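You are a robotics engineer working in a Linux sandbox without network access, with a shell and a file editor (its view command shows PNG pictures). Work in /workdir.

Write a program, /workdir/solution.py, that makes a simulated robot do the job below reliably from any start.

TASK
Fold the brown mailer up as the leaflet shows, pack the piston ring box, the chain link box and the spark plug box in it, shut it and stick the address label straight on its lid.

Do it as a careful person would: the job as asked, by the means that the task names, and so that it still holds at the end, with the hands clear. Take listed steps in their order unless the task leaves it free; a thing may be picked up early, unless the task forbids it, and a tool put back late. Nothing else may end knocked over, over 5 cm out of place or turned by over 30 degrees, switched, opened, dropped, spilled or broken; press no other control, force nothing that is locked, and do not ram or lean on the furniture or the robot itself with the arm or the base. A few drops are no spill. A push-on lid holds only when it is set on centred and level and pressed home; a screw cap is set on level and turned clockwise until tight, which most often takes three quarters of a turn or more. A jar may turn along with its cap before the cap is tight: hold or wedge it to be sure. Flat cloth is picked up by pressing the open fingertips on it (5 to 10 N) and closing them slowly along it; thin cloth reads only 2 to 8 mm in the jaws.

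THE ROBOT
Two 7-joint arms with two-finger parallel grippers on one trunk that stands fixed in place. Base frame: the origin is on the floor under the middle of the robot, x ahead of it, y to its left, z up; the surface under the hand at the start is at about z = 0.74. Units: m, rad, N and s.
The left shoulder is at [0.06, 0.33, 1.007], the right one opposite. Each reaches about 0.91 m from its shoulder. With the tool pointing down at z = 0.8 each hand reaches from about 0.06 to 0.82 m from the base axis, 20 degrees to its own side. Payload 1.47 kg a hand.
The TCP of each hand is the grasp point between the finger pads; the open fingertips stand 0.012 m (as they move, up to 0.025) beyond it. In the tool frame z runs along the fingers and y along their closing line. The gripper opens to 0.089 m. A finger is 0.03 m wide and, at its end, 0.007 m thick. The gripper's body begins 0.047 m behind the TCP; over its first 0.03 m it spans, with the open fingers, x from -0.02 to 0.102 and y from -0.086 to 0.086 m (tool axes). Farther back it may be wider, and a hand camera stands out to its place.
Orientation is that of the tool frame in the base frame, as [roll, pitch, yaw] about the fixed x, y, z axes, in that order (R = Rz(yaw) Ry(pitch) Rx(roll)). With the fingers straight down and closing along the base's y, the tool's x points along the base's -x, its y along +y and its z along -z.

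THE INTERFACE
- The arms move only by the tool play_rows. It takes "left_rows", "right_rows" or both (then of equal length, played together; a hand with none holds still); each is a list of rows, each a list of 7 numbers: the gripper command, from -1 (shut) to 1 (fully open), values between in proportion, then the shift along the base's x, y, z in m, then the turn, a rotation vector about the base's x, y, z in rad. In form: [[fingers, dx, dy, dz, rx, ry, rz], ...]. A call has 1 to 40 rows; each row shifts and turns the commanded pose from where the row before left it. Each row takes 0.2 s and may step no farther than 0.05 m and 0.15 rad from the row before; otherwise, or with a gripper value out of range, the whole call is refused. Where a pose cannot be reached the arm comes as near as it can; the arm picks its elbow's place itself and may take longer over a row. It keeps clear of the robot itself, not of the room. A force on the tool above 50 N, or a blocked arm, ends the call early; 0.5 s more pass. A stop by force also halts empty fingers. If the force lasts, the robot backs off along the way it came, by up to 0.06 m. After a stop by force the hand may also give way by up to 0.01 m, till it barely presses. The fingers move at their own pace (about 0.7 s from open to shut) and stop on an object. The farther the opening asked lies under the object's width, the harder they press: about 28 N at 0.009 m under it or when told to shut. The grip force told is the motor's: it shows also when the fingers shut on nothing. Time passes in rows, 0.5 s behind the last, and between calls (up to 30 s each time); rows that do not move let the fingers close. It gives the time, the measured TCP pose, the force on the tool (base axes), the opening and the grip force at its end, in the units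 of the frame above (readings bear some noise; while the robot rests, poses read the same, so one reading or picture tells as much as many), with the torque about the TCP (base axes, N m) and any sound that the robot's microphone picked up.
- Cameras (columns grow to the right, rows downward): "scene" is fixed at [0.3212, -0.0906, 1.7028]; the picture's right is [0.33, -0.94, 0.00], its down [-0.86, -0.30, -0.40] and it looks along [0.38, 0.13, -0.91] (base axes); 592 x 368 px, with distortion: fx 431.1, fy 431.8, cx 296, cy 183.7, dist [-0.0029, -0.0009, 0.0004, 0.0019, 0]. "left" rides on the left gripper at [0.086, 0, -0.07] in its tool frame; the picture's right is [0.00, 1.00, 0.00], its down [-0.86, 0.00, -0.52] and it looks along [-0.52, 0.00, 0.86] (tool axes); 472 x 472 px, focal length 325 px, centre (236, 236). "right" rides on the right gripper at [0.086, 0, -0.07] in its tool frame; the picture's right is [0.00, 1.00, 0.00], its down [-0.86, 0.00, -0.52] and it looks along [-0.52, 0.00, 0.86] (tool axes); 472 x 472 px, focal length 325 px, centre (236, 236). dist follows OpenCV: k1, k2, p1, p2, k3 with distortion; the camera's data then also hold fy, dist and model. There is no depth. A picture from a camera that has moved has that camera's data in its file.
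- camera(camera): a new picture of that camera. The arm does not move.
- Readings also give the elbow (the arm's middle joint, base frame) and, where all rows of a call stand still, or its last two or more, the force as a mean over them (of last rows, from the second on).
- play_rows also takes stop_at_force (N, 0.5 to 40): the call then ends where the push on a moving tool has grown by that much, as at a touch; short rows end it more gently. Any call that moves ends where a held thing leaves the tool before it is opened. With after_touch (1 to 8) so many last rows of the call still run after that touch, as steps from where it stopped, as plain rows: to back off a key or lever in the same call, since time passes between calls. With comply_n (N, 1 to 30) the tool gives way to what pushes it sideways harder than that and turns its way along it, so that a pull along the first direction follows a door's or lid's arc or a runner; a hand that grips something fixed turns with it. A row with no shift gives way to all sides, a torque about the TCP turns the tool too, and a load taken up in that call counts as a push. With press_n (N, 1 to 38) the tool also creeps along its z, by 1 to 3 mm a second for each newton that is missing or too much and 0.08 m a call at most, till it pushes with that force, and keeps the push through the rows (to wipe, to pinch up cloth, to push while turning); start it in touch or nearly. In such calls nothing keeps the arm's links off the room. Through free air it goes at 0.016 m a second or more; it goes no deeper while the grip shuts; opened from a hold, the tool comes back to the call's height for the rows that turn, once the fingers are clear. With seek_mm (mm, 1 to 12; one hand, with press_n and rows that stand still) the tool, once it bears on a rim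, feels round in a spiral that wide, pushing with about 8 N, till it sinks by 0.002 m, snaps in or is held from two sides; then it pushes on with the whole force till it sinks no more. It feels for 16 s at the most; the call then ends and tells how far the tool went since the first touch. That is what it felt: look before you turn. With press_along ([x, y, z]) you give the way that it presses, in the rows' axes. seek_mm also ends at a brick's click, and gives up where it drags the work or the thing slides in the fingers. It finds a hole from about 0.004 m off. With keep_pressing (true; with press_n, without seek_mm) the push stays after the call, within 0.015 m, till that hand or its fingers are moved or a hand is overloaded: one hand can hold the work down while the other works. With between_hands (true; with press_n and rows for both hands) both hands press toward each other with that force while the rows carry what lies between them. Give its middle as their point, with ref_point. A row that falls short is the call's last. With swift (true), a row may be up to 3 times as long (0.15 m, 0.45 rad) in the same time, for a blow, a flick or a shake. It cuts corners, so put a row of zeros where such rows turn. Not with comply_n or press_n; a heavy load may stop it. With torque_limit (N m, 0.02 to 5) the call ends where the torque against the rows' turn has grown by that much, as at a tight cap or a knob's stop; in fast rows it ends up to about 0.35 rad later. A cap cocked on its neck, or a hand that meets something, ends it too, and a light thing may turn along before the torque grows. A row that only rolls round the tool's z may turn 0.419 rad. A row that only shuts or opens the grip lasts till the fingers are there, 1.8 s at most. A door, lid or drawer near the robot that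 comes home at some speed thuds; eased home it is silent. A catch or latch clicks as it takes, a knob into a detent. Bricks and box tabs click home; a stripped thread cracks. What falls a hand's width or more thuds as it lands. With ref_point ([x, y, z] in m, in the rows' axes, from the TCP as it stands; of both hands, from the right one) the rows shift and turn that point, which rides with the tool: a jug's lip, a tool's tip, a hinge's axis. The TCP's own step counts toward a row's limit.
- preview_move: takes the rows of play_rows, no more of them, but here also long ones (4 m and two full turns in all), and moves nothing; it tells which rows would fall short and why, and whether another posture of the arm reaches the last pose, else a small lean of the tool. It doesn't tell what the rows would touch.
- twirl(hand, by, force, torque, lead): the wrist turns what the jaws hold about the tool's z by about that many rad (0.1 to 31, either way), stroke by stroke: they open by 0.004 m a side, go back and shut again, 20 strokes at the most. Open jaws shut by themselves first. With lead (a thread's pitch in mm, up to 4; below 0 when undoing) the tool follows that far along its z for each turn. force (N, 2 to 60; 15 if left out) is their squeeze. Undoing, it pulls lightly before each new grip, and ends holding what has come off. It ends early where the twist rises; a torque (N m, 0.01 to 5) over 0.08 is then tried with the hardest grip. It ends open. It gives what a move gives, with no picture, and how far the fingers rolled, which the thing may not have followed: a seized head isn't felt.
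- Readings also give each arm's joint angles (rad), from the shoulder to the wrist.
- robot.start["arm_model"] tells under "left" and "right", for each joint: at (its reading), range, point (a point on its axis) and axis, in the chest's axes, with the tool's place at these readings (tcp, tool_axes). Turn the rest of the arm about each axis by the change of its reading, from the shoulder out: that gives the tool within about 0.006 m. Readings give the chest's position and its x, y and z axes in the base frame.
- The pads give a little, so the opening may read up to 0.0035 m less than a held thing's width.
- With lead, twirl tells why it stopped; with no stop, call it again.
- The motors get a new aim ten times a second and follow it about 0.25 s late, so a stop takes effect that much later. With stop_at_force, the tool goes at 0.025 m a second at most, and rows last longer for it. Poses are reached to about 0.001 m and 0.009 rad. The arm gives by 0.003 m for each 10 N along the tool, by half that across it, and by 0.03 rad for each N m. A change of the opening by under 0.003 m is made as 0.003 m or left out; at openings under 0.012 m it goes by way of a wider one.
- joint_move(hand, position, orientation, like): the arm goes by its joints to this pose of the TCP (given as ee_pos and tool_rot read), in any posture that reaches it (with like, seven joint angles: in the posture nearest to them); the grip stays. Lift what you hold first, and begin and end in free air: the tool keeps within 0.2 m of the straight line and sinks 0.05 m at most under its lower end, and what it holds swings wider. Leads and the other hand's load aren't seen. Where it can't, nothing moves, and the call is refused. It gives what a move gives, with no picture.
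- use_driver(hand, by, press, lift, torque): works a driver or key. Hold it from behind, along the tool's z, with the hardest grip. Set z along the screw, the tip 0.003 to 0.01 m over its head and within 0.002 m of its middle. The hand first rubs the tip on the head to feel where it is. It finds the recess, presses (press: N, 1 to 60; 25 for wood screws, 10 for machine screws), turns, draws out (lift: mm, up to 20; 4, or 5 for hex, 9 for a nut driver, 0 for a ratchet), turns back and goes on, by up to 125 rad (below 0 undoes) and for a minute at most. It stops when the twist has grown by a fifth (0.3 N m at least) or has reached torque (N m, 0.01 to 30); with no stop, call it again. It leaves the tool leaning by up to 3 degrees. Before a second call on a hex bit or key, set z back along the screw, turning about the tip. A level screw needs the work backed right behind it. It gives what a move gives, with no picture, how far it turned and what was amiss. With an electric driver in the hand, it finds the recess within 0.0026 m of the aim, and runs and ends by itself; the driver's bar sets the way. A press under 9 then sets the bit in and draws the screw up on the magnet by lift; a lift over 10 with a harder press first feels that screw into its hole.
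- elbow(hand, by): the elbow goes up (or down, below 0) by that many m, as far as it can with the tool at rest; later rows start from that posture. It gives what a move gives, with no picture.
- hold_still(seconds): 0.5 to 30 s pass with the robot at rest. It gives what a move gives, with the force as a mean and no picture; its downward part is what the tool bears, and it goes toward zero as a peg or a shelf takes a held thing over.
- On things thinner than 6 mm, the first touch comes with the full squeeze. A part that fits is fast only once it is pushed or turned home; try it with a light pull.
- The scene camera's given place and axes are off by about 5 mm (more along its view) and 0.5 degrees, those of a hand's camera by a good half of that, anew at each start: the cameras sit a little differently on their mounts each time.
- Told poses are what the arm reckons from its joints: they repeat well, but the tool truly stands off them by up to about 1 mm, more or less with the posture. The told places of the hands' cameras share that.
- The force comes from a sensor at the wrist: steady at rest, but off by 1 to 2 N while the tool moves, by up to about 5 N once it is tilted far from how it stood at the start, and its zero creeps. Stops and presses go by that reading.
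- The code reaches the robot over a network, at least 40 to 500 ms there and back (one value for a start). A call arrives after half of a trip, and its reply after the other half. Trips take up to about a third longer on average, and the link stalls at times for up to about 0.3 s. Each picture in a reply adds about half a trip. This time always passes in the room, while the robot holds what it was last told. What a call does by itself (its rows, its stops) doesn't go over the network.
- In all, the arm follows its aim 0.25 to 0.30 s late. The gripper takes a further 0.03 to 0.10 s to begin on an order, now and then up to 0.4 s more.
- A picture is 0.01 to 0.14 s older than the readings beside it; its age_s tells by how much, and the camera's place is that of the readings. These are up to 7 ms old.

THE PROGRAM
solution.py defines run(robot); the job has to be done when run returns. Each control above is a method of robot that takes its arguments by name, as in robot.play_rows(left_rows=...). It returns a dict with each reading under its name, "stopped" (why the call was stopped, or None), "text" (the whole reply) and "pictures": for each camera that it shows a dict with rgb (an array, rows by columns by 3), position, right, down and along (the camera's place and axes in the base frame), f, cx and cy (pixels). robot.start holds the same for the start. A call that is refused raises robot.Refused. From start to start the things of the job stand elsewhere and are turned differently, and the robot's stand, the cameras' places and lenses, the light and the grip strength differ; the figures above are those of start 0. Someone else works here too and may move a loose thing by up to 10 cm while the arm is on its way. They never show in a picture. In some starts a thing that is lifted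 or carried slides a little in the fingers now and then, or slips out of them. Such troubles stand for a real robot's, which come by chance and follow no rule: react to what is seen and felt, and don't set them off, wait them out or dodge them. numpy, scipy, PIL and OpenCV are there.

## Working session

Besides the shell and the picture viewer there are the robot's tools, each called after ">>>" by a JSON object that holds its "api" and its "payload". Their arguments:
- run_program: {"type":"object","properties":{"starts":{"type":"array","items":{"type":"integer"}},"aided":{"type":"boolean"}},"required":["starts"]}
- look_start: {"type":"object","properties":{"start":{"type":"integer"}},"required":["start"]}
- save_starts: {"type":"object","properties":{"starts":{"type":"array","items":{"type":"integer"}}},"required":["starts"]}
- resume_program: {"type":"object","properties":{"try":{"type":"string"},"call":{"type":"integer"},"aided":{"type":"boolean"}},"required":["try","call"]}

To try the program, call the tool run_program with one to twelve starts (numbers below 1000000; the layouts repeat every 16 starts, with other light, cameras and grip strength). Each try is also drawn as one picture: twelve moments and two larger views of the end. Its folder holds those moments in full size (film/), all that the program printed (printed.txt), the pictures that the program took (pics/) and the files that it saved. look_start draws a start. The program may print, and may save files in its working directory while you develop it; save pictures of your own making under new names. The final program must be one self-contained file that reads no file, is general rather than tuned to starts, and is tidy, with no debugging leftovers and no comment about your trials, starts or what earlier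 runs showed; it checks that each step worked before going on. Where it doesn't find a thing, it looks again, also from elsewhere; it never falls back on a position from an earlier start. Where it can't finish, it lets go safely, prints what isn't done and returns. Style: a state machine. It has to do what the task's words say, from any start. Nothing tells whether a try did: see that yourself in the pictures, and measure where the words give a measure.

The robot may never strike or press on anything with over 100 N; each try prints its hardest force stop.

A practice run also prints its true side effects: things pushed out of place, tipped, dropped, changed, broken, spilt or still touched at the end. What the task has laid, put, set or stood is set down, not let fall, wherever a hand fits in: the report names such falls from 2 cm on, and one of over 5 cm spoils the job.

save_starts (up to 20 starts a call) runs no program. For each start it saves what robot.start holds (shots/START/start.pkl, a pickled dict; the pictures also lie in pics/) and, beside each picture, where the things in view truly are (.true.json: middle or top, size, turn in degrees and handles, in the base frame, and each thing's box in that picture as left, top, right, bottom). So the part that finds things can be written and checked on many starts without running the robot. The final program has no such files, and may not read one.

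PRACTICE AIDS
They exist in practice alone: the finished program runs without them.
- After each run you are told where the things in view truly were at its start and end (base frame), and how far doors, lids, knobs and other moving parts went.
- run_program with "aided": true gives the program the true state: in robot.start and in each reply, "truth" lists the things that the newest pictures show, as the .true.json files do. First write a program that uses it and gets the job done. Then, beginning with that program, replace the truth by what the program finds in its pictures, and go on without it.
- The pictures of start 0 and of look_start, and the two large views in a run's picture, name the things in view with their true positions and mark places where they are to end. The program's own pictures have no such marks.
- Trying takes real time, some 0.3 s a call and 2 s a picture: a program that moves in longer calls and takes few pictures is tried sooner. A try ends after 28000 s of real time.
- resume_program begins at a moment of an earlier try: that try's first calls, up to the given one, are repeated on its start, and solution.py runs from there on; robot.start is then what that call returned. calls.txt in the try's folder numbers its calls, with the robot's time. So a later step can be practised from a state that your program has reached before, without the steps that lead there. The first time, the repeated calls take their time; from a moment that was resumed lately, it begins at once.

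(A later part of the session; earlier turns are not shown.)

```bash
cd /workdir && cat src/g_fold.py src/h_pack.py src/i_shut.py
```

```text
    # Folding

    def front_wall(self):
        arms = self.arms

        def at(y, z):
            return [40, y - 15, z, 0, 0, 270]

        self.hold_down(LEFT, (-20, 36, 25, 10, 0), 32, (0, 5))
        rest = max(self.folds.get('front', 0), 0)
        self.expect({'front': 87, ('front ear', LEFT): -15, ('front ear', RIGHT): -15})
        arms.go(RIGHT, [175, -100, 200, 0, 0, 270], at(-124, 90), step=45)
        if rest < 18:
            reached = arms.pry(RIGHT, (40, -116), (0, 1), 270, 62, 13, (rest, rest + 10, rest + 22, 44, 60))
            arms.go(RIGHT, at(-124, arms.pose[RIGHT][2]), step=15)
            require(reached >= 44, 'the front wall has slipped off the fingertip')
        arms.go(RIGHT, at(-124, 1), step=12)
        arms.go(RIGHT, at(-106, 1), at(-101, 12), at(-91, 24), at(-58, 30), at(-25, 38), at(-18, 30), at(-15, 21),
                step=7)
        arms.wait(10)
        arms.go(RIGHT, at(-30, 38), at(-75, 40), at(-75, 90), [120, -75, 120, 0, 0, 270], step=20)
        self.review()
        require(self.folds['front'] > 78, 'the front wall does not stand')
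        self.done.add('front_wall')
        return self.next_step()

    def back_wall(self):
        """Lifts the lid by a wing till the finger can get at the tuck flap's end, and swings the wall up by that."""
        arms = self.arms

        def left(*poses):
            return [arms.leaned_in(LEFT, pose) for pose in mirrored(LEFT, *poses)]

        def behind_flap(angle, depth, lean):
            return [35, 69 + 223 * cos(angle) + 1.5 * sin(angle), 1.5 + 223 * sin(angle) - depth, lean, 0, 90]

        def behind_wall(radius, angle, lean=35):
            return [30, 54 + radius * cos(angle) + 1.5 * sin(angle) + 4.8 * cos(lean),
                    1.5 + radius * sin(angle) - 1.5 * cos(angle) - 4.8 * sin(lean), 0, lean, 0]

        def raised():
            """The angle and the distance at which the tuck flap's end stands from the wall's crease."""
            angles = np.cumsum([self.folds.get(name, 0) for name in ('back', 'lid', 'tuck')])
            y, z = np.array([cos(angles), sin(angles)]) @ [63.2, 104.4, 56.1]
            return max(np.degrees(np.arctan2(z, y)), 0), np.hypot(y, z)

        self.hold_down(RIGHT, (0, -20, 0, -18, 270), 24)
        for attempt in range(4):
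            if raised()[0] > 7:
                break
            require(attempt < 3, 'the lid does not stay up')
            rest = raised()[0]
            self.expect({'back': 10, 'lid': 0})
            arms.go(LEFT, *left([150, 150, 150, 0, 0, 70], [103, 232, 70, 0, 0, 70]), step=45)
            arms.pry(LEFT, (-93, 210), (0.345, -0.939), 110, 157, 5.7, (rest, 20, 38, 56), (0, -1), -22)
            arms.by(LEFT, -60, 10, 10, step=10)
            self.home(LEFT)
            self.look(LEFT)
        angle, radius = raised()
        self.expect({'back': 88, 'lid': -30, 'tuck': 0, ('back ear', LEFT): -30, ('back ear', RIGHT): -30})
        arms.go(LEFT, *left([150, 200, 230, 10, 0, 90], np.add(behind_flap(angle, -40, 15), [0, 15, 0, 0, 0, 0])), step=45)
        if angle < 36:
            reached = arms.pry(LEFT, (-35, 54 + radius), (0, -1), 90, radius, 4, np.linspace(angle, 42, 5), tilt=-13)
            require(reached == 42, 'the tuck flap has slipped off the finger')
        else:
            arms.go(LEFT, *left(np.add(behind_flap(angle, 40, 10), [0, 15, 0, 0, 0, 0])), step=15)
        sweep = [behind_flap(*stop) for stop in ((55, 50, 5), (70, 60, 0), (88, 62, 0)) if stop[0] > angle]
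        arms.go(LEFT, *left(*sweep, [30, 50, 130, 0, 15, 70], [30, 52, 85, 0, 30, 30], behind_wall(52, 97)), step=14)
        for angles in ((107, 117, 127, 137, 143, 146), (149,), (152,)):
            arms.track(LEFT, *left(*[behind_wall(52, angle) for angle in angles]))
            arms.wait(4)
        arms.go(LEFT, *left(*[behind_wall(*stop) for stop in ((52, 135), (52, 110), (50, 90, 40), (50, 70, 45))]), step=6)
        arms.go(LEFT, *left([150, 130, 90, 20, 40, 0], [200, 100, 130, 10, 10, 0]), step=15)
        self.review()
        require(self.folds['back'] > 75, 'the back wall does not stand')
        self.done.add('back_wall')
        return self.next_step()

    def hold_for_side(self):
        if self.holder is None:
            self.hold_down(-self.side, (35, -3, 8, 0, 0), 28)

    def right_walls(self):
        """Draws the front and the back wall upright by the tops of their ears, which else prop the side wall open."""
        for way in (-1, 1):
            over, *stroke = mirrored(self.side, *[[88, way * y, z, 15, 0, 180]
                                                  for y, z in ((47, 82), (47, 60), (28, 59), (26, 80))])
            self.arms.go(self.side, over, step=25)
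            self.arms.go(self.side, *stroke, step=4)

    def ears(self):
        arms, side = self.arms, self.side

        def go(*poses, **options):
            arms.go(side, *mirrored(side, *poses), **options)

        self.hold_for_side()
        self.expect({('front ear', side): 90, ('back ear', side): 90})
        go([230, 10, 200, 0, 0, 180], [210, 96, 100, 40, 0, 180], step=40)
        go([175, 100, 50, 45, 0, 180], [127, 100, 16, 46, 3, 180], step=20)
        go([134, 78, 16, 45, 6, 180], [138, 58, 16, 43, 8, 180], [134, 38, 15, 35, 8, 200], [124, 22, 14, 27, 4, 225],
           [102, 20, 13, 22, 0, 250], step=8)
        go([84, 20, 12, 20, -4, 262], [66, 20, 12, 15, -8, 262], [61, 23, 12, 15, -8, 262], step=6)
        arms.wait(8)
        go([68, 14, 12, 15, -8, 262], [84, 6, 12, 18, -4, 262], [110, 0, 14, 18, 0, 262], [135, -10, 18, 15, 0, 262],
           step=10)
        go([170, -30, 25, 12, 0, 262], [170, -98, 25, 12, 0, 262], [126, -98, 13, 12, 0, 262], step=20)
        go([126, -60, 13, 12, 0, 262], [124, -35, 13, 14, 0, 262], [118, -22, 13, 16, 0, 262], [100, -20, 13, 18, 0, 262],
           step=8)
        go([84, -20, 12, 16, 4, 262], [66, -20, 12, 14, 8, 262], [61, -23, 12, 12, 8, 262], step=6)
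        arms.wait(8)
        go([68, -16, 12, 12, 6, 262], [84, -14, 12, 14, 2, 262], [110, -14, 14, 15, 0, 262], [135, -10, 20, 15, 0, 262],
           step=10)
        go([150, -10, 90, 15, 0, 262], [130, -10, 100, 15, 0, 180], step=25)
        self.right_walls()
        self.home(side)
        self.look(side)
        require(min(self.folds[name, side] for name in ('front ear', 'back ear')) > 65, 'an ear stands out')
        self.done.add(('ears', side))
        return self.next_step()

    def side_wall(self):
        """Creases the inner wall, then lifts the outer one."""
        arms, side = self.arms, self.side

        def push(*spots, step):
            arms.go(side, *mirrored(side, *[[x + 15, 0, z, lean, 0, 180] for x, z, lean in spots]), step=step)

        self.hold_for_side()
        rest, standing = (max(self.folds.get((name, side), 0), 0) for name in ('inner', 'outer'))
        self.expect({('outer', side): 55, ('rim', side): 5, ('inner', side): 85})
        arms.go(side, *mirrored(side, [220, 0, 200, 0, 0, 180], [245, 0, 90, 0, 0, 180]), step=45)
        if rest < 15:
            reached = arms.pry(side, (side * 221, 0), (-side, 0), 90 + 90 * side, 63, 7, (rest, 20, 38, 55))
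            push((229, arms.pose[side][2], 0), step=15)
            require(reached >= 38, 'the inner wall has slipped off the fingertip')
        if rest < 60:
            push((229, 1, 0), step=15)
            push((211, 1, 0), (206, 12, 0), (196, 24, 0), (175, 35, 0), (150, 40, 5), (125, 40, 10), (108, 36, 12),
                 (100, 24, 10), (100, 14, 6), step=8)
            arms.wait(6)
            push((108, 36, 12), (150, 42, 10), (195, 42, 0), step=15)
        if standing < 10:
            arms.pry(side, (side * 161, 0), (-side, 0), 90 + 90 * side, 70, 7, (0, 15, 30, 46))
            push((172, arms.pose[side][2], 0), step=10)
        arms.pry(side, (side * 161, 0), (-side, 0), 90 + 90 * side, 70, 6, (np.clip(standing, 16, 32), 36, 54))
        push((120, 40, 5), (105, 42, 10), (91, 40, 15), step=8)
        arms.wait(4)
        push((125, 45, 10), (170, 45, 0), (170, 110, 0), step=15)
        self.home(side)
        self.look(side)
        require(self.folds['outer', side] > 30, 'the side wall does not stand')
        self.done.add(('side_wall', side))
        return self.next_step()

    def lock_side(self):
        """Rolls the inner wall over the ears between the open jaws, and presses its tabs into the slots."""
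        arms, side = self.arms, self.side

        def go(*poses, **options):
            arms.go(side, *mirrored(side, *poses), **options)

        def inner_finger_at(x, z, gap, lean):
            return [x + gap / 2 * cos(lean) - drawn_back(gap) * sin(lean), 0,
                    z - gap / 2 * sin(lean) - drawn_back(gap) * cos(lean), lean, 0, 270]

        def clicked():
            return arms.heard.count('click') >= self.clicks_before[side] + 2

        self.clicks_before.setdefault(side, arms.heard.count('click'))
        roll = [(135, 112, 62, 25), (110, 92, 62, 25), (76, 78, 60, 25), (58, 70, 48, 25), (56, 58, 42, 18),
                (59, 44, 36, 10), (62, 30, 32, 2), (63, 20, 30, 0)]
        self.hold_for_side()
        self.expect({('outer', side): 90, ('rim', side): 88, ('inner', side): 92})
        go([200, 0, 200, 0, 0, 270], step=45)
        go(inner_finger_at(*roll[0]), gaps=[62], still=1)
        idle = arms.force(side)
        go(*[inner_finger_at(*spot) for spot in roll[1:]], gaps=[spot[2] for spot in roll[1:]], step=7)
        go([86, 0, 20, 0, 0, 270], gaps=[13], step=2)
        go([87.5, 0, 20, 0, 0, 270], gap=0, still=5)
        require(5 < arms.opening(side) < 14, 'the side wall is not between the jaws')
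        go([87.5, 0, 20, 0, 0, 270], gap=13, still=1)
        go([88, 7, 24, 0, -15, 270], [88, 12, 23, 0, -28, 270], step=6, swing=5.5)
        for outward in (8, 11, 9):
            go([90, 12, 23, 0, -28, 270], gap=12.5, still=3)
            for force in (2, 8, 14, 20, 24, 28):
                last = clicked()
                miss = arms.force(side) - idle - [-side * outward, 0, force]
                arms.by(side, *np.clip(arms.give(side, arms.pose[side]) @ miss, -6, 6), step=3, still=2)
                if last:
                    break
            arms.go(side, np.r_[arms.measured(side)[:3], arms.pose[side][3:]], step=4)
            if clicked():
                break
            go([88, 12, 23, 0, -28, 270], gap=0, step=4, still=4)
        arms.grip(side, 15)
        go([89, 12, 24, 0, -28, 270], step=5)
        go([88, 12, 30, 0, -28, 270], gap=24, step=5, still=2)
        go([88, 0, 90, 0, -10, 270], step=20)
        require(clicked(), 'the tabs have not clicked into the slots')
        self.done.add(('lock_side', side))
        self.settle({('outer', side): 90, ('rim', side): 88, ('inner', side): 92, ('front ear', side): 90,
                     ('back ear', side): 90})
        if ('lock_side', -side) in self.done:
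            self.done.add('folded')
            self.settle({'front': 89, 'back': 89})
            self.goal[1] = max(self.goal[1], self.ground.edge + 78)
        self.review()
        return self.next_step()

    # Packing

    def next_box(self):
        return next(name for name in PACKING if name not in self.done)

    def tick_off(self, name):
        """Notes a box as packed if the hands' cameras, from their home spots, see it in the mailer."""
        colour, size = BOXES[name]
        floor = to_world(self.place, grid(np.arange(-78, 79, 2), np.arange(-48, 49, 2), size[2]).reshape(-1, 3))
        if max(self.view(hand).share(floor, colour) for hand in SIDES) * 4 * len(floor) > 0.3 * size[0] * size[1]:
            self.done.add(name)
            self.boxes.pop(name)

    def pack(self):
        """Carries the next box in over the left wall; one that lies awkwardly is first put where it can be taken."""
        arms, name = self.arms, self.next_box()
        spot, width = PACKING[name]
        self.pick(name, 80 if ('parked', name) in self.done else 30)
        _, held, grip = self.carried
        if held != width or norm(grip[3:5]) > 1:
            self.done.add(('parked', name))
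            self.park()
            return 'pack'
        arms.work_at(self.place)
        start = arms.pose[LEFT]
        arms.go(LEFT, at_height(start, CARRY), step=20)
        require(self.still_carried(), 'a box has slipped out of the jaws')
        arms.go(LEFT, np.r_[min(start[0], -250), start[1], CARRY, start[3:]], [-250, -10, CARRY, 0, 0, -90], step=30)
        self.home(RIGHT)
        self.look(RIGHT)
        require(not self.astray(), 'the mailer was moved')
        require(self.still_carried(), 'a box has slipped out of the jaws')
        arms.go(LEFT, [-250, -10, CARRY, 0, 0, -90], [spot[0], -10, CARRY, 0, 0, -90], [*spot, CARRY - 8, 0, 0, -90],
                still=1)
        self.set_down(np.r_[spot, grip[2] + CARD, 0, 0, -90])
        arms.go(LEFT, [*spot, 70, 0, 0, -90], [spot[0], -10, CARRY, 0, 0, -90], [-200, -10, 130, 0, 0, -90], step=25)
        self.review()
        self.tick_off(name)
        require(name in self.done, f'the {name} is not in the mailer')
        return self.next_step()

    # Shutting

    def lid_angle(self):
        """How far the lid leans over the mailer from upright."""
        return self.folds['back'] + self.folds['lid'] - 90

    def hold_front(self, hand):
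        arms = self.arms
        arms.go(hand, *mirrored(hand, [140, -60, 170, 25, 0, 0], [70, -59, 110, 40, 0, 0]), gap=44, step=40)
        blocked = arms.go(hand, *mirrored(hand, [36, -59, 56, 40, 0, 0]), step=5, stop_at_force=8)
        blocked = blocked or arms.go(hand, *mirrored(hand, FRONT_GRIP), gaps=[20], step=5, stop_at_force=8)
        require(not blocked and arms.grip(hand, 0) > 1, 'the front wall is not between the jaws')
        require(self.look(-hand) < 8, 'the mailer was moved')

    def free_front(self, hand):
        self.arms.grip(hand, 14)
        self.arms.go(hand, *mirrored(hand, [30, -56, 80, 40, 0, 0], [30, -85, 90, 40, 0, 0], [130, -85, 130, 30, 0, 0]),
                     step=15)

    def shift_mailer(self):
        """Takes the mailer back to its working place by its front wall."""
        hand = LEFT if ('outer', RIGHT) in self.folds and ('lock_side', RIGHT) not in self.done else RIGHT
        self.hold_front(hand)
        self.arms.work_at(self.goal)
        self.arms.go(hand, *mirrored(hand, FRONT_GRIP), step=6, swing=2, still=2)
        self.free_front(hand)
        self.place = self.goal.copy()
        self.review()
        return self.next_step()

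    def hold_lid(self, hand):
        """Takes the tuck flap from above, and stands the lid upright by it."""
        arms, angle = self.arms, self.lid_angle()

        def at(angle, y=0, z=0):
            return mirrored(hand, np.r_[on_lid(angle, 28 if hand == RIGHT else 15, 123.4, 0) + [0, y, z], 0, 0, 0])[0]

        self.expect({'lid': -8})
        arms.go(hand, *mirrored(hand, [130, 20, 250, 0, 0, 0]), at(angle, 0, 70), gap=WIDE_OPEN)
        arms.go(hand, at(angle, angle / 4, -4), step=20)
        arms.go(hand, at(angle / 3, 0, -9), at(0, 0, -4), gaps=[70, 30], step=10)
        arms.go(hand, at(0), gap=0, still=5)
        require(arms.opening(hand) > 1, 'the tuck flap is not between the jaws')

    def fold_wing(self):
        arms, side = self.arms, self.side

        def go(*poses, **options):
            arms.go(side, *mirrored(side, *poses), **options)

        self.hold_front(side)
        self.hold_lid(-side)
        self.free_front(side)
        self.expect({('wing', side): 95})
        go([190, 20, 150, 35, -5, 0], [180, 85, 130, 35, -5, 0], wing_push(0, -5, 22), gap=0)
        go(*[wing_push(*stop) for stop in ((0, -5), (30, -8), (60, -18), (90, -28), (120, -30), (140, -30), (157, -30))],
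           step=7)
        arms.wait(8)
        go(wing_push(120, -30), wing_push(90, -30), wing_push(70, -30, 10), [190, 0, 140, 35, -15, 0], step=10)
        arms.by(-side, 0, 6, 0, gap=60, still=4)
        arms.by(-side, 0, 0, 62, step=20)
        self.review()
        require(self.folds['wing', side] > 85, 'a wing stands out')
        return self.next_step()

    def shut(self):
        """Creases the tuck flap, then draws the lid down by it and steers it in behind the front wall.

        The flap is creased to less than a right angle, so that its spring holds the lid shut. The near fingertip of
        the right hand leads the flap, the far one presses the lid home, and the left hand backs the mailer.
        """
        arms, gap = self.arms, 46

        def leading(lid, flap, lean):
            corner = 4.8 * np.clip((90 - lid - flap - lean) / 10 + 0.5, 0, 1)
            return one_finger_at(on_flap(lid, flap, 39) + [0, corner, 0], -1, gap, lean)

        def pressing(lid, gap, lean):
            return one_finger_at(on_lid(lid, 15, 68, -CARD / 2), 1, gap, lean)

        self.hold_front(LEFT)
        self.hold_lid(RIGHT)
        self.expect({'lid': 91, 'tuck': 88})
        arms.go(RIGHT, *[flap_grip(*stop) for stop in ((-12, 12), (-25, 35), (-35, 60), (-39, 85), (-40, 104))],
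                step=10, swing=6.5, still=1)
        arms.go(RIGHT, flap_grip(-37, 85), flap_grip(-30, 60), swing=6.5)
        arms.go(RIGHT, flap_grip(-28, 56), gap=40, still=3)
        arms.go(RIGHT, flap_grip(-28, 56, 70), step=20)
        arms.go(RIGHT, leading(-22, 54, 0) + [0, 10, 40, 0, 0, 0], gap=gap, swing=6.5)
        arms.go(RIGHT, leading(-24, 52, 0) + [0, 3, 3, 0, 0, 0], step=10)
        arms.go(RIGHT, leading(-12, 62, 0), leading(-5, 82, 0), step=6, still=1)
        self.free_front(LEFT)
        arms.go(LEFT, [-190, -60, 170, 0, 0, 180], [-190, 90, 170, 0, 0, 90], gap=WIDE_OPEN)
        arms.go(RIGHT, leading(10, 84, -12), leading(22, 84, -24), leading(35, 84, -35), step=8, still=1)
        arms.go(LEFT, [0, 95, 120, 0, 0, 90], [0, 80, 25, 0, 0, 90], [0, 71, 25, 0, 0, 90], step=20)
        arms.track(RIGHT, *[leading(*stop) for stop in ((40, 98, -35), (45, 110, -35), (55, 110, -35), (61, 110, -33),
                                                        (66, 110, -30))], step=5)
        arms.go(RIGHT, pressing(70, gap, -24), step=4, still=1)
        arms.go(RIGHT, pressing(74, 60, -20), gaps=[60], step=4, still=1)
        arms.go(LEFT, [0, 95, 40, 0, 0, 90], [-190, 95, 120, 0, 0, 90])
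        arms.go(RIGHT, pressing(77, 70, -5), pressing(80, WIDE_OPEN, 0), gaps=[70, WIDE_OPEN], step=4, still=1)
        for lid in (88, 93, 96, 99):
            arms.go(RIGHT, pressing(lid, WIDE_OPEN, 0), step=4, still=1)
            if arms.force(RIGHT)[2] > 15:
                break
        arms.wait(15)
        arms.by(RIGHT, 0, 0, 30, step=3)
        self.review()
        require(self.lid_angle() > SHUT, 'the lid does not stay shut')
        self.done.add('shut')
        self.settle({'lid': 91, 'tuck': 88, ('wing', LEFT): 95, ('wing', RIGHT): 95})
        self.goal[1] = max(self.goal[1], 520)
        return self.next_step()
```

```bash
cd /workdir && cat src/j_label.py src/k_main.py
```

```text
    # Labelling

    def push_parcel(self):
        """Pushes the shut mailer, with both open fingertips against one wall, toward where the label can be laid on."""
        arms, way = self.arms, to_local(self.place, self.goal[:2])
        axis = int(abs(way[1]) > abs(way[0]) / 2)
        push = np.eye(2)[axis] * np.sign(way[axis])
        hand = LEFT if push[0] > 0 else RIGHT

        def fence(off, z):
            return [*-push * ((92.5, 55.5)[axis] + 15 + off), z, 0, 0, (90 - 90 * hand - 90 * push[1]) % 360]

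        arms.go(hand, fence(8, 150), fence(8, 80), gap=(70, WIDE_OPEN)[axis])
        require(not arms.go(hand, fence(8, 10), step=5, stop_at_force=6), 'there is no room beside the mailer')
        arms.go(hand, fence(0, 10), step=4)
        self.place = np.r_[to_world(self.place, push * abs(way)), self.place[2] - np.clip(self.place[2], -12, 12)]
        arms.work_at(self.place)
        arms.go(hand, fence(0, 10), step=6, swing=2, still=1)
        arms.go(hand, fence(10, 10), fence(10, 80), step=15)
        self.review()
        return self.next_step()

    def take_label(self):
        """Pinches the label's free edge at its right corner, and peels it off by rolling the hand.

        The hand leans over in the arm's own plane before it turns to the label, so that the wrist does not wind up.
        """
        arms, x, lean = self.arms, LABEL_GRIP[0], -66
        for attempt in range(4):
            arms.work_at(self.label)
            arms.go(RIGHT, [x, -50, 200, 0, -10, 0], gap=22, step=40, still=1)
            arms.straighten(RIGHT)
            place = self.see(RIGHT, 'white', block((*LABEL_SIZE, 0), FEEDER_HEIGHT), self.label, 120,
                             ['grey', 'dark', 'table'], FEEDER_HEIGHT)
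            if place is None:
                self.find_label()
                continue
            moved, self.label = norm(place[:2] - self.label[:2]), np.r_[place[:2], wrap(place[2], 180)]
            if moved < 15:
                break
        else:
            raise Trouble('the label is not seen on its feeder')
        arms.work_at(self.label)
        grip = np.array([x, -16, FEEDER_HEIGHT + 2.7, 0, lean, 0])
        spot = to_world(self.label, (x, -10))
        arms.go(RIGHT, moved_pose([0, 0, 170, 0, -60, 0], (*spot, arms.heading(RIGHT, spot) - 90), self.label),
                [x, -60, 140, 0, lean, 0], [x, -48, FEEDER_HEIGHT - 1, 0, lean, 0])
        arms.go(RIGHT, [x, -17, FEEDER_HEIGHT - 1, 0, lean, 0], step=8, still=1)
        arms.go(RIGHT, grip, gaps=[8], step=2)
        arms.grip(RIGHT, 0)

        def peeled(shift, lift, roll):
            return pose_of(grip[:3] + [shift, 0, lift], turned(0, -roll, 0) @ tool_axes(grip), 0)

        arms.go(RIGHT, peeled(0, 2.5, 3), peeled(-1, 10, 12), peeled(-4, 25, 30), step=2, swing=2.9)
        self.done.add('label taken')
        arms.go(RIGHT, peeled(-8, 50, 30), peeled(-8, 80, 20), peeled(-8, 90, 0), step=7)
        return 'lay_label'

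    def lay_label(self):
        """Measures the label in the jaws, lays its far edge on the lid and lowers the rest."""
        arms, lean = self.arms, -55
        reach = LABEL_SIZE[1] / 2 - LABEL_GRIP[1]

        def laying(angle, above=0, slip=np.zeros(3)):
            tip = np.r_[LABEL_ON_LID, LID_TOP] + [LABEL_GRIP[0], LABEL_SIZE[1] / 2 - reach * cos(angle),
                                                  reach * sin(angle) + above]
            axes = tool_axes([0, 0, 0, 0, lean, 0]) @ turned(0, slip[2], 0)
            return pose_of(tip - axes[:, [0, 2]] @ slip[:2], axes, 0)

        self.home(LEFT)
        self.look(LEFT)
        arms.go(RIGHT, laying(90 + lean, 70), laying(90 + lean, 30), step=25)
        hand, views = moved_pose(arms.measured(RIGHT), self.place), []
        for spot in ((-30, 40), (45, 40), (10, -5)):
            arms.go(LEFT, [*spot, 245, 0, 0, 180], gap=0, still=1)
            views.append(self.view(LEFT))
        slip, unsure, met = fit(views, lambda values: held_label(hand, values), np.zeros(5), [8, 8, 8, 5, 5], 'white',
                                ['card', 'table'], (24, 12, 6, 3))
        if met < 0.4 or unsure[:3].max() > 1.5:
            self.done.discard('label taken')
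            raise Trouble('the label is not in the jaws')
        arms.go(LEFT, [-100, 10, 200, 0, 0, 180], still=1)
        require(self.look(LEFT) < 6, 'the mailer was moved')
        arms.go(RIGHT, laying(90 + lean, 3, slip), step=10)
        arms.go(RIGHT, *[laying(angle, 0, slip) for angle in (90 + lean, 25, 15, 7)], step=4, still=1)
        self.done.add('label laid')
        arms.go(LEFT, [0, 15, 100, -30, 0, 180], [0, 15, LID_TOP + 12, -30, 0, 180], step=15)
        arms.go(LEFT, [0, 15, LID_TOP + 3, -30, 0, 180], step=3, still=3)
        arms.go(RIGHT, laying(7, 3, slip), gap=10, still=3)
        arms.by(RIGHT, 0, -30, 0, step=4)
        arms.go(RIGHT, [130, -48, 190, 0, lean, 0])
        arms.go(LEFT, [0, 15, 100, -30, 0, 180], step=10)
        self.home(LEFT)
        arms.swing_to(RIGHT, HOME)
        return 'smooth_label'

    def smooth_label(self):
        """Dabs the label down all over, from its far edge on, and looks how it lies."""
        arms = self.arms
        self.review()
        for y in (24, 0, -24):
            for x in (-30, 0, 30):
                spot = np.add(LABEL_ON_LID, (x, y))
                arms.go(LEFT, [*spot, LID_TOP + 22, 0, 0, 180], [*spot, LID_TOP + 6, 0, 0, 180], gap=0, step=25, still=1)
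                arms.by(LEFT, 0, 0, -22, step=2.5, stop_at_force=6)
                arms.go(LEFT, [*spot, LID_TOP + 22, 0, 0, 180], step=8)
        self.expect({'lid': 91})
        self.review()
        arms.go(LEFT, [-10, 0, 170, 0, 0, 180], still=1)
        label = self.see(LEFT, 'white', block((*LABEL_SIZE, 0), LID_TOP), np.r_[to_world(self.place, LABEL_ON_LID), self.place[2]],
                         60, ['card'], LID_TOP)
        self.home()
        require(label is not None, 'the label is not seen on the lid')
        if abs(wrap(label[2] - self.place[2], 180)) > 5:
            print('The label has come to lie crooked.')
        if self.lid_angle() < SHUT:
            print('The lid has come up again.')
        self.done.add('labelled')
        return None

    # Choosing the step, and getting over troubles

    def next_step(self):
        """The first step that is still to be done, going by the last look."""
        done = self.done
        if self.ground is None:
            return 'survey'
        if 'label laid' in done:
            return 'smooth_label'
        if 'label taken' in done:
            return 'lay_label'
        if 'shut' in done:
            return 'push_parcel' if (abs(self.place - self.goal) > [50, 25, 12]).any() else 'take_label'
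        if self.astray():
            return 'shift_mailer' if 'front_wall' in done else 'clear_table'
        for step in ('front_wall', 'back_wall'):
            if step not in done:
                return step
        for self.side in (RIGHT, LEFT):
            for step in ('ears', 'side_wall', 'lock_side'):
                if (step, self.side) not in done:
                    return step
        if not done >= set(BOXES):
            return 'pack'
        for self.side in (RIGHT, LEFT):
            if self.folds.get(('wing', self.side), 0) < 85:
                return 'fold_wing'
        return 'shut'

    def back_off(self):
        """Takes the hands out of the work the way they went in; what they carry stays in their jaws."""
        arms = self.arms
        carrying = {LEFT: self.still_carried(), RIGHT: 'label taken' in self.done and 'label laid' not in self.done}
        for hand in sorted(SIDES, key=lambda hand: hand == self.holder):
            if not carrying[hand] and arms.gap[hand] < 1 < arms.opening(hand) or hand == RIGHT and 'label laid' in self.done:
                arms.grip(hand, 16)
            pose = arms.measured(hand)
            back = np.r_[pose[:3] - 40 * tool_axes(pose)[:, 2], pose[3:]]
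            for stop in (back, lifted(back, 120 if hand == LEFT and self.carried else 230)) if pose[2] < 220 else ():
                with suppress(Trouble):
                    arms.go(hand, stop, step=12)
            if arms.pose[hand][2] > 150:
                arms.straighten(hand)
        self.holder, arms.pressing = None, set()

    def unload(self):
        arms = self.arms
        if self.still_carried():
            self.park()
        if 'label taken' in self.done and 'label laid' not in self.done:
            arms.work_at(self.label)
            arms.go(RIGHT, *[[*LABEL_GRIP, FEEDER_HEIGHT + above, 0, -66, 0] for above in (90, 6)], step=15)
            arms.grip(RIGHT, 10)
            arms.by(RIGHT, 0, -40, 0, step=5)

    def recover(self):
        """Frees the hands and looks at everything anew."""
        self.back_off()
        if self.ground is None:
            return 'survey'
        if self.still_carried():
            self.arms.work_at(self.place)
            if abs(self.arms.pose[LEFT][0]) < 150 and abs(self.arms.pose[LEFT][1]) < 80:
                self.arms.go(LEFT, [-250, -10, 120, 0, 0, self.arms.pose[LEFT][5]])
            self.park()
        if 'label taken' in self.done and 'label laid' not in self.done:
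            return 'lay_label'
        self.loose = set(self.folds) - self.fixed
        self.review()
        if 'folded' in self.done and self.boxes:
            self.tick_off(self.next_box())
        return self.next_step()

    def give_up(self):
        """Puts down what the hands hold, takes them away and tells what is left undone."""
        for step in (self.back_off, self.unload, self.step_aside):
            try:
                step()
            except Trouble as trouble:
                print(f'{step.__name__}: {trouble}')
        steps = {'folded': 'folding the mailer', **{name: f'packing the {name}' for name in BOXES},
                 'shut': 'shutting the mailer', 'labelled': 'sticking the label on'}
        print('Not done:', ', '.join(words for step, words in steps.items() if step not in self.done))

    def run(self, state='survey'):
        visits = Counter()
        while state:
            visits[state] += 1
            if visits[state] > 10:
                return self.give_up()
            try:
                state = getattr(self, state)()
            except Trouble as trouble:
                print(f'{state}: {trouble}')
                state = 'recover'


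def run(robot):
    Job(robot).run()
```

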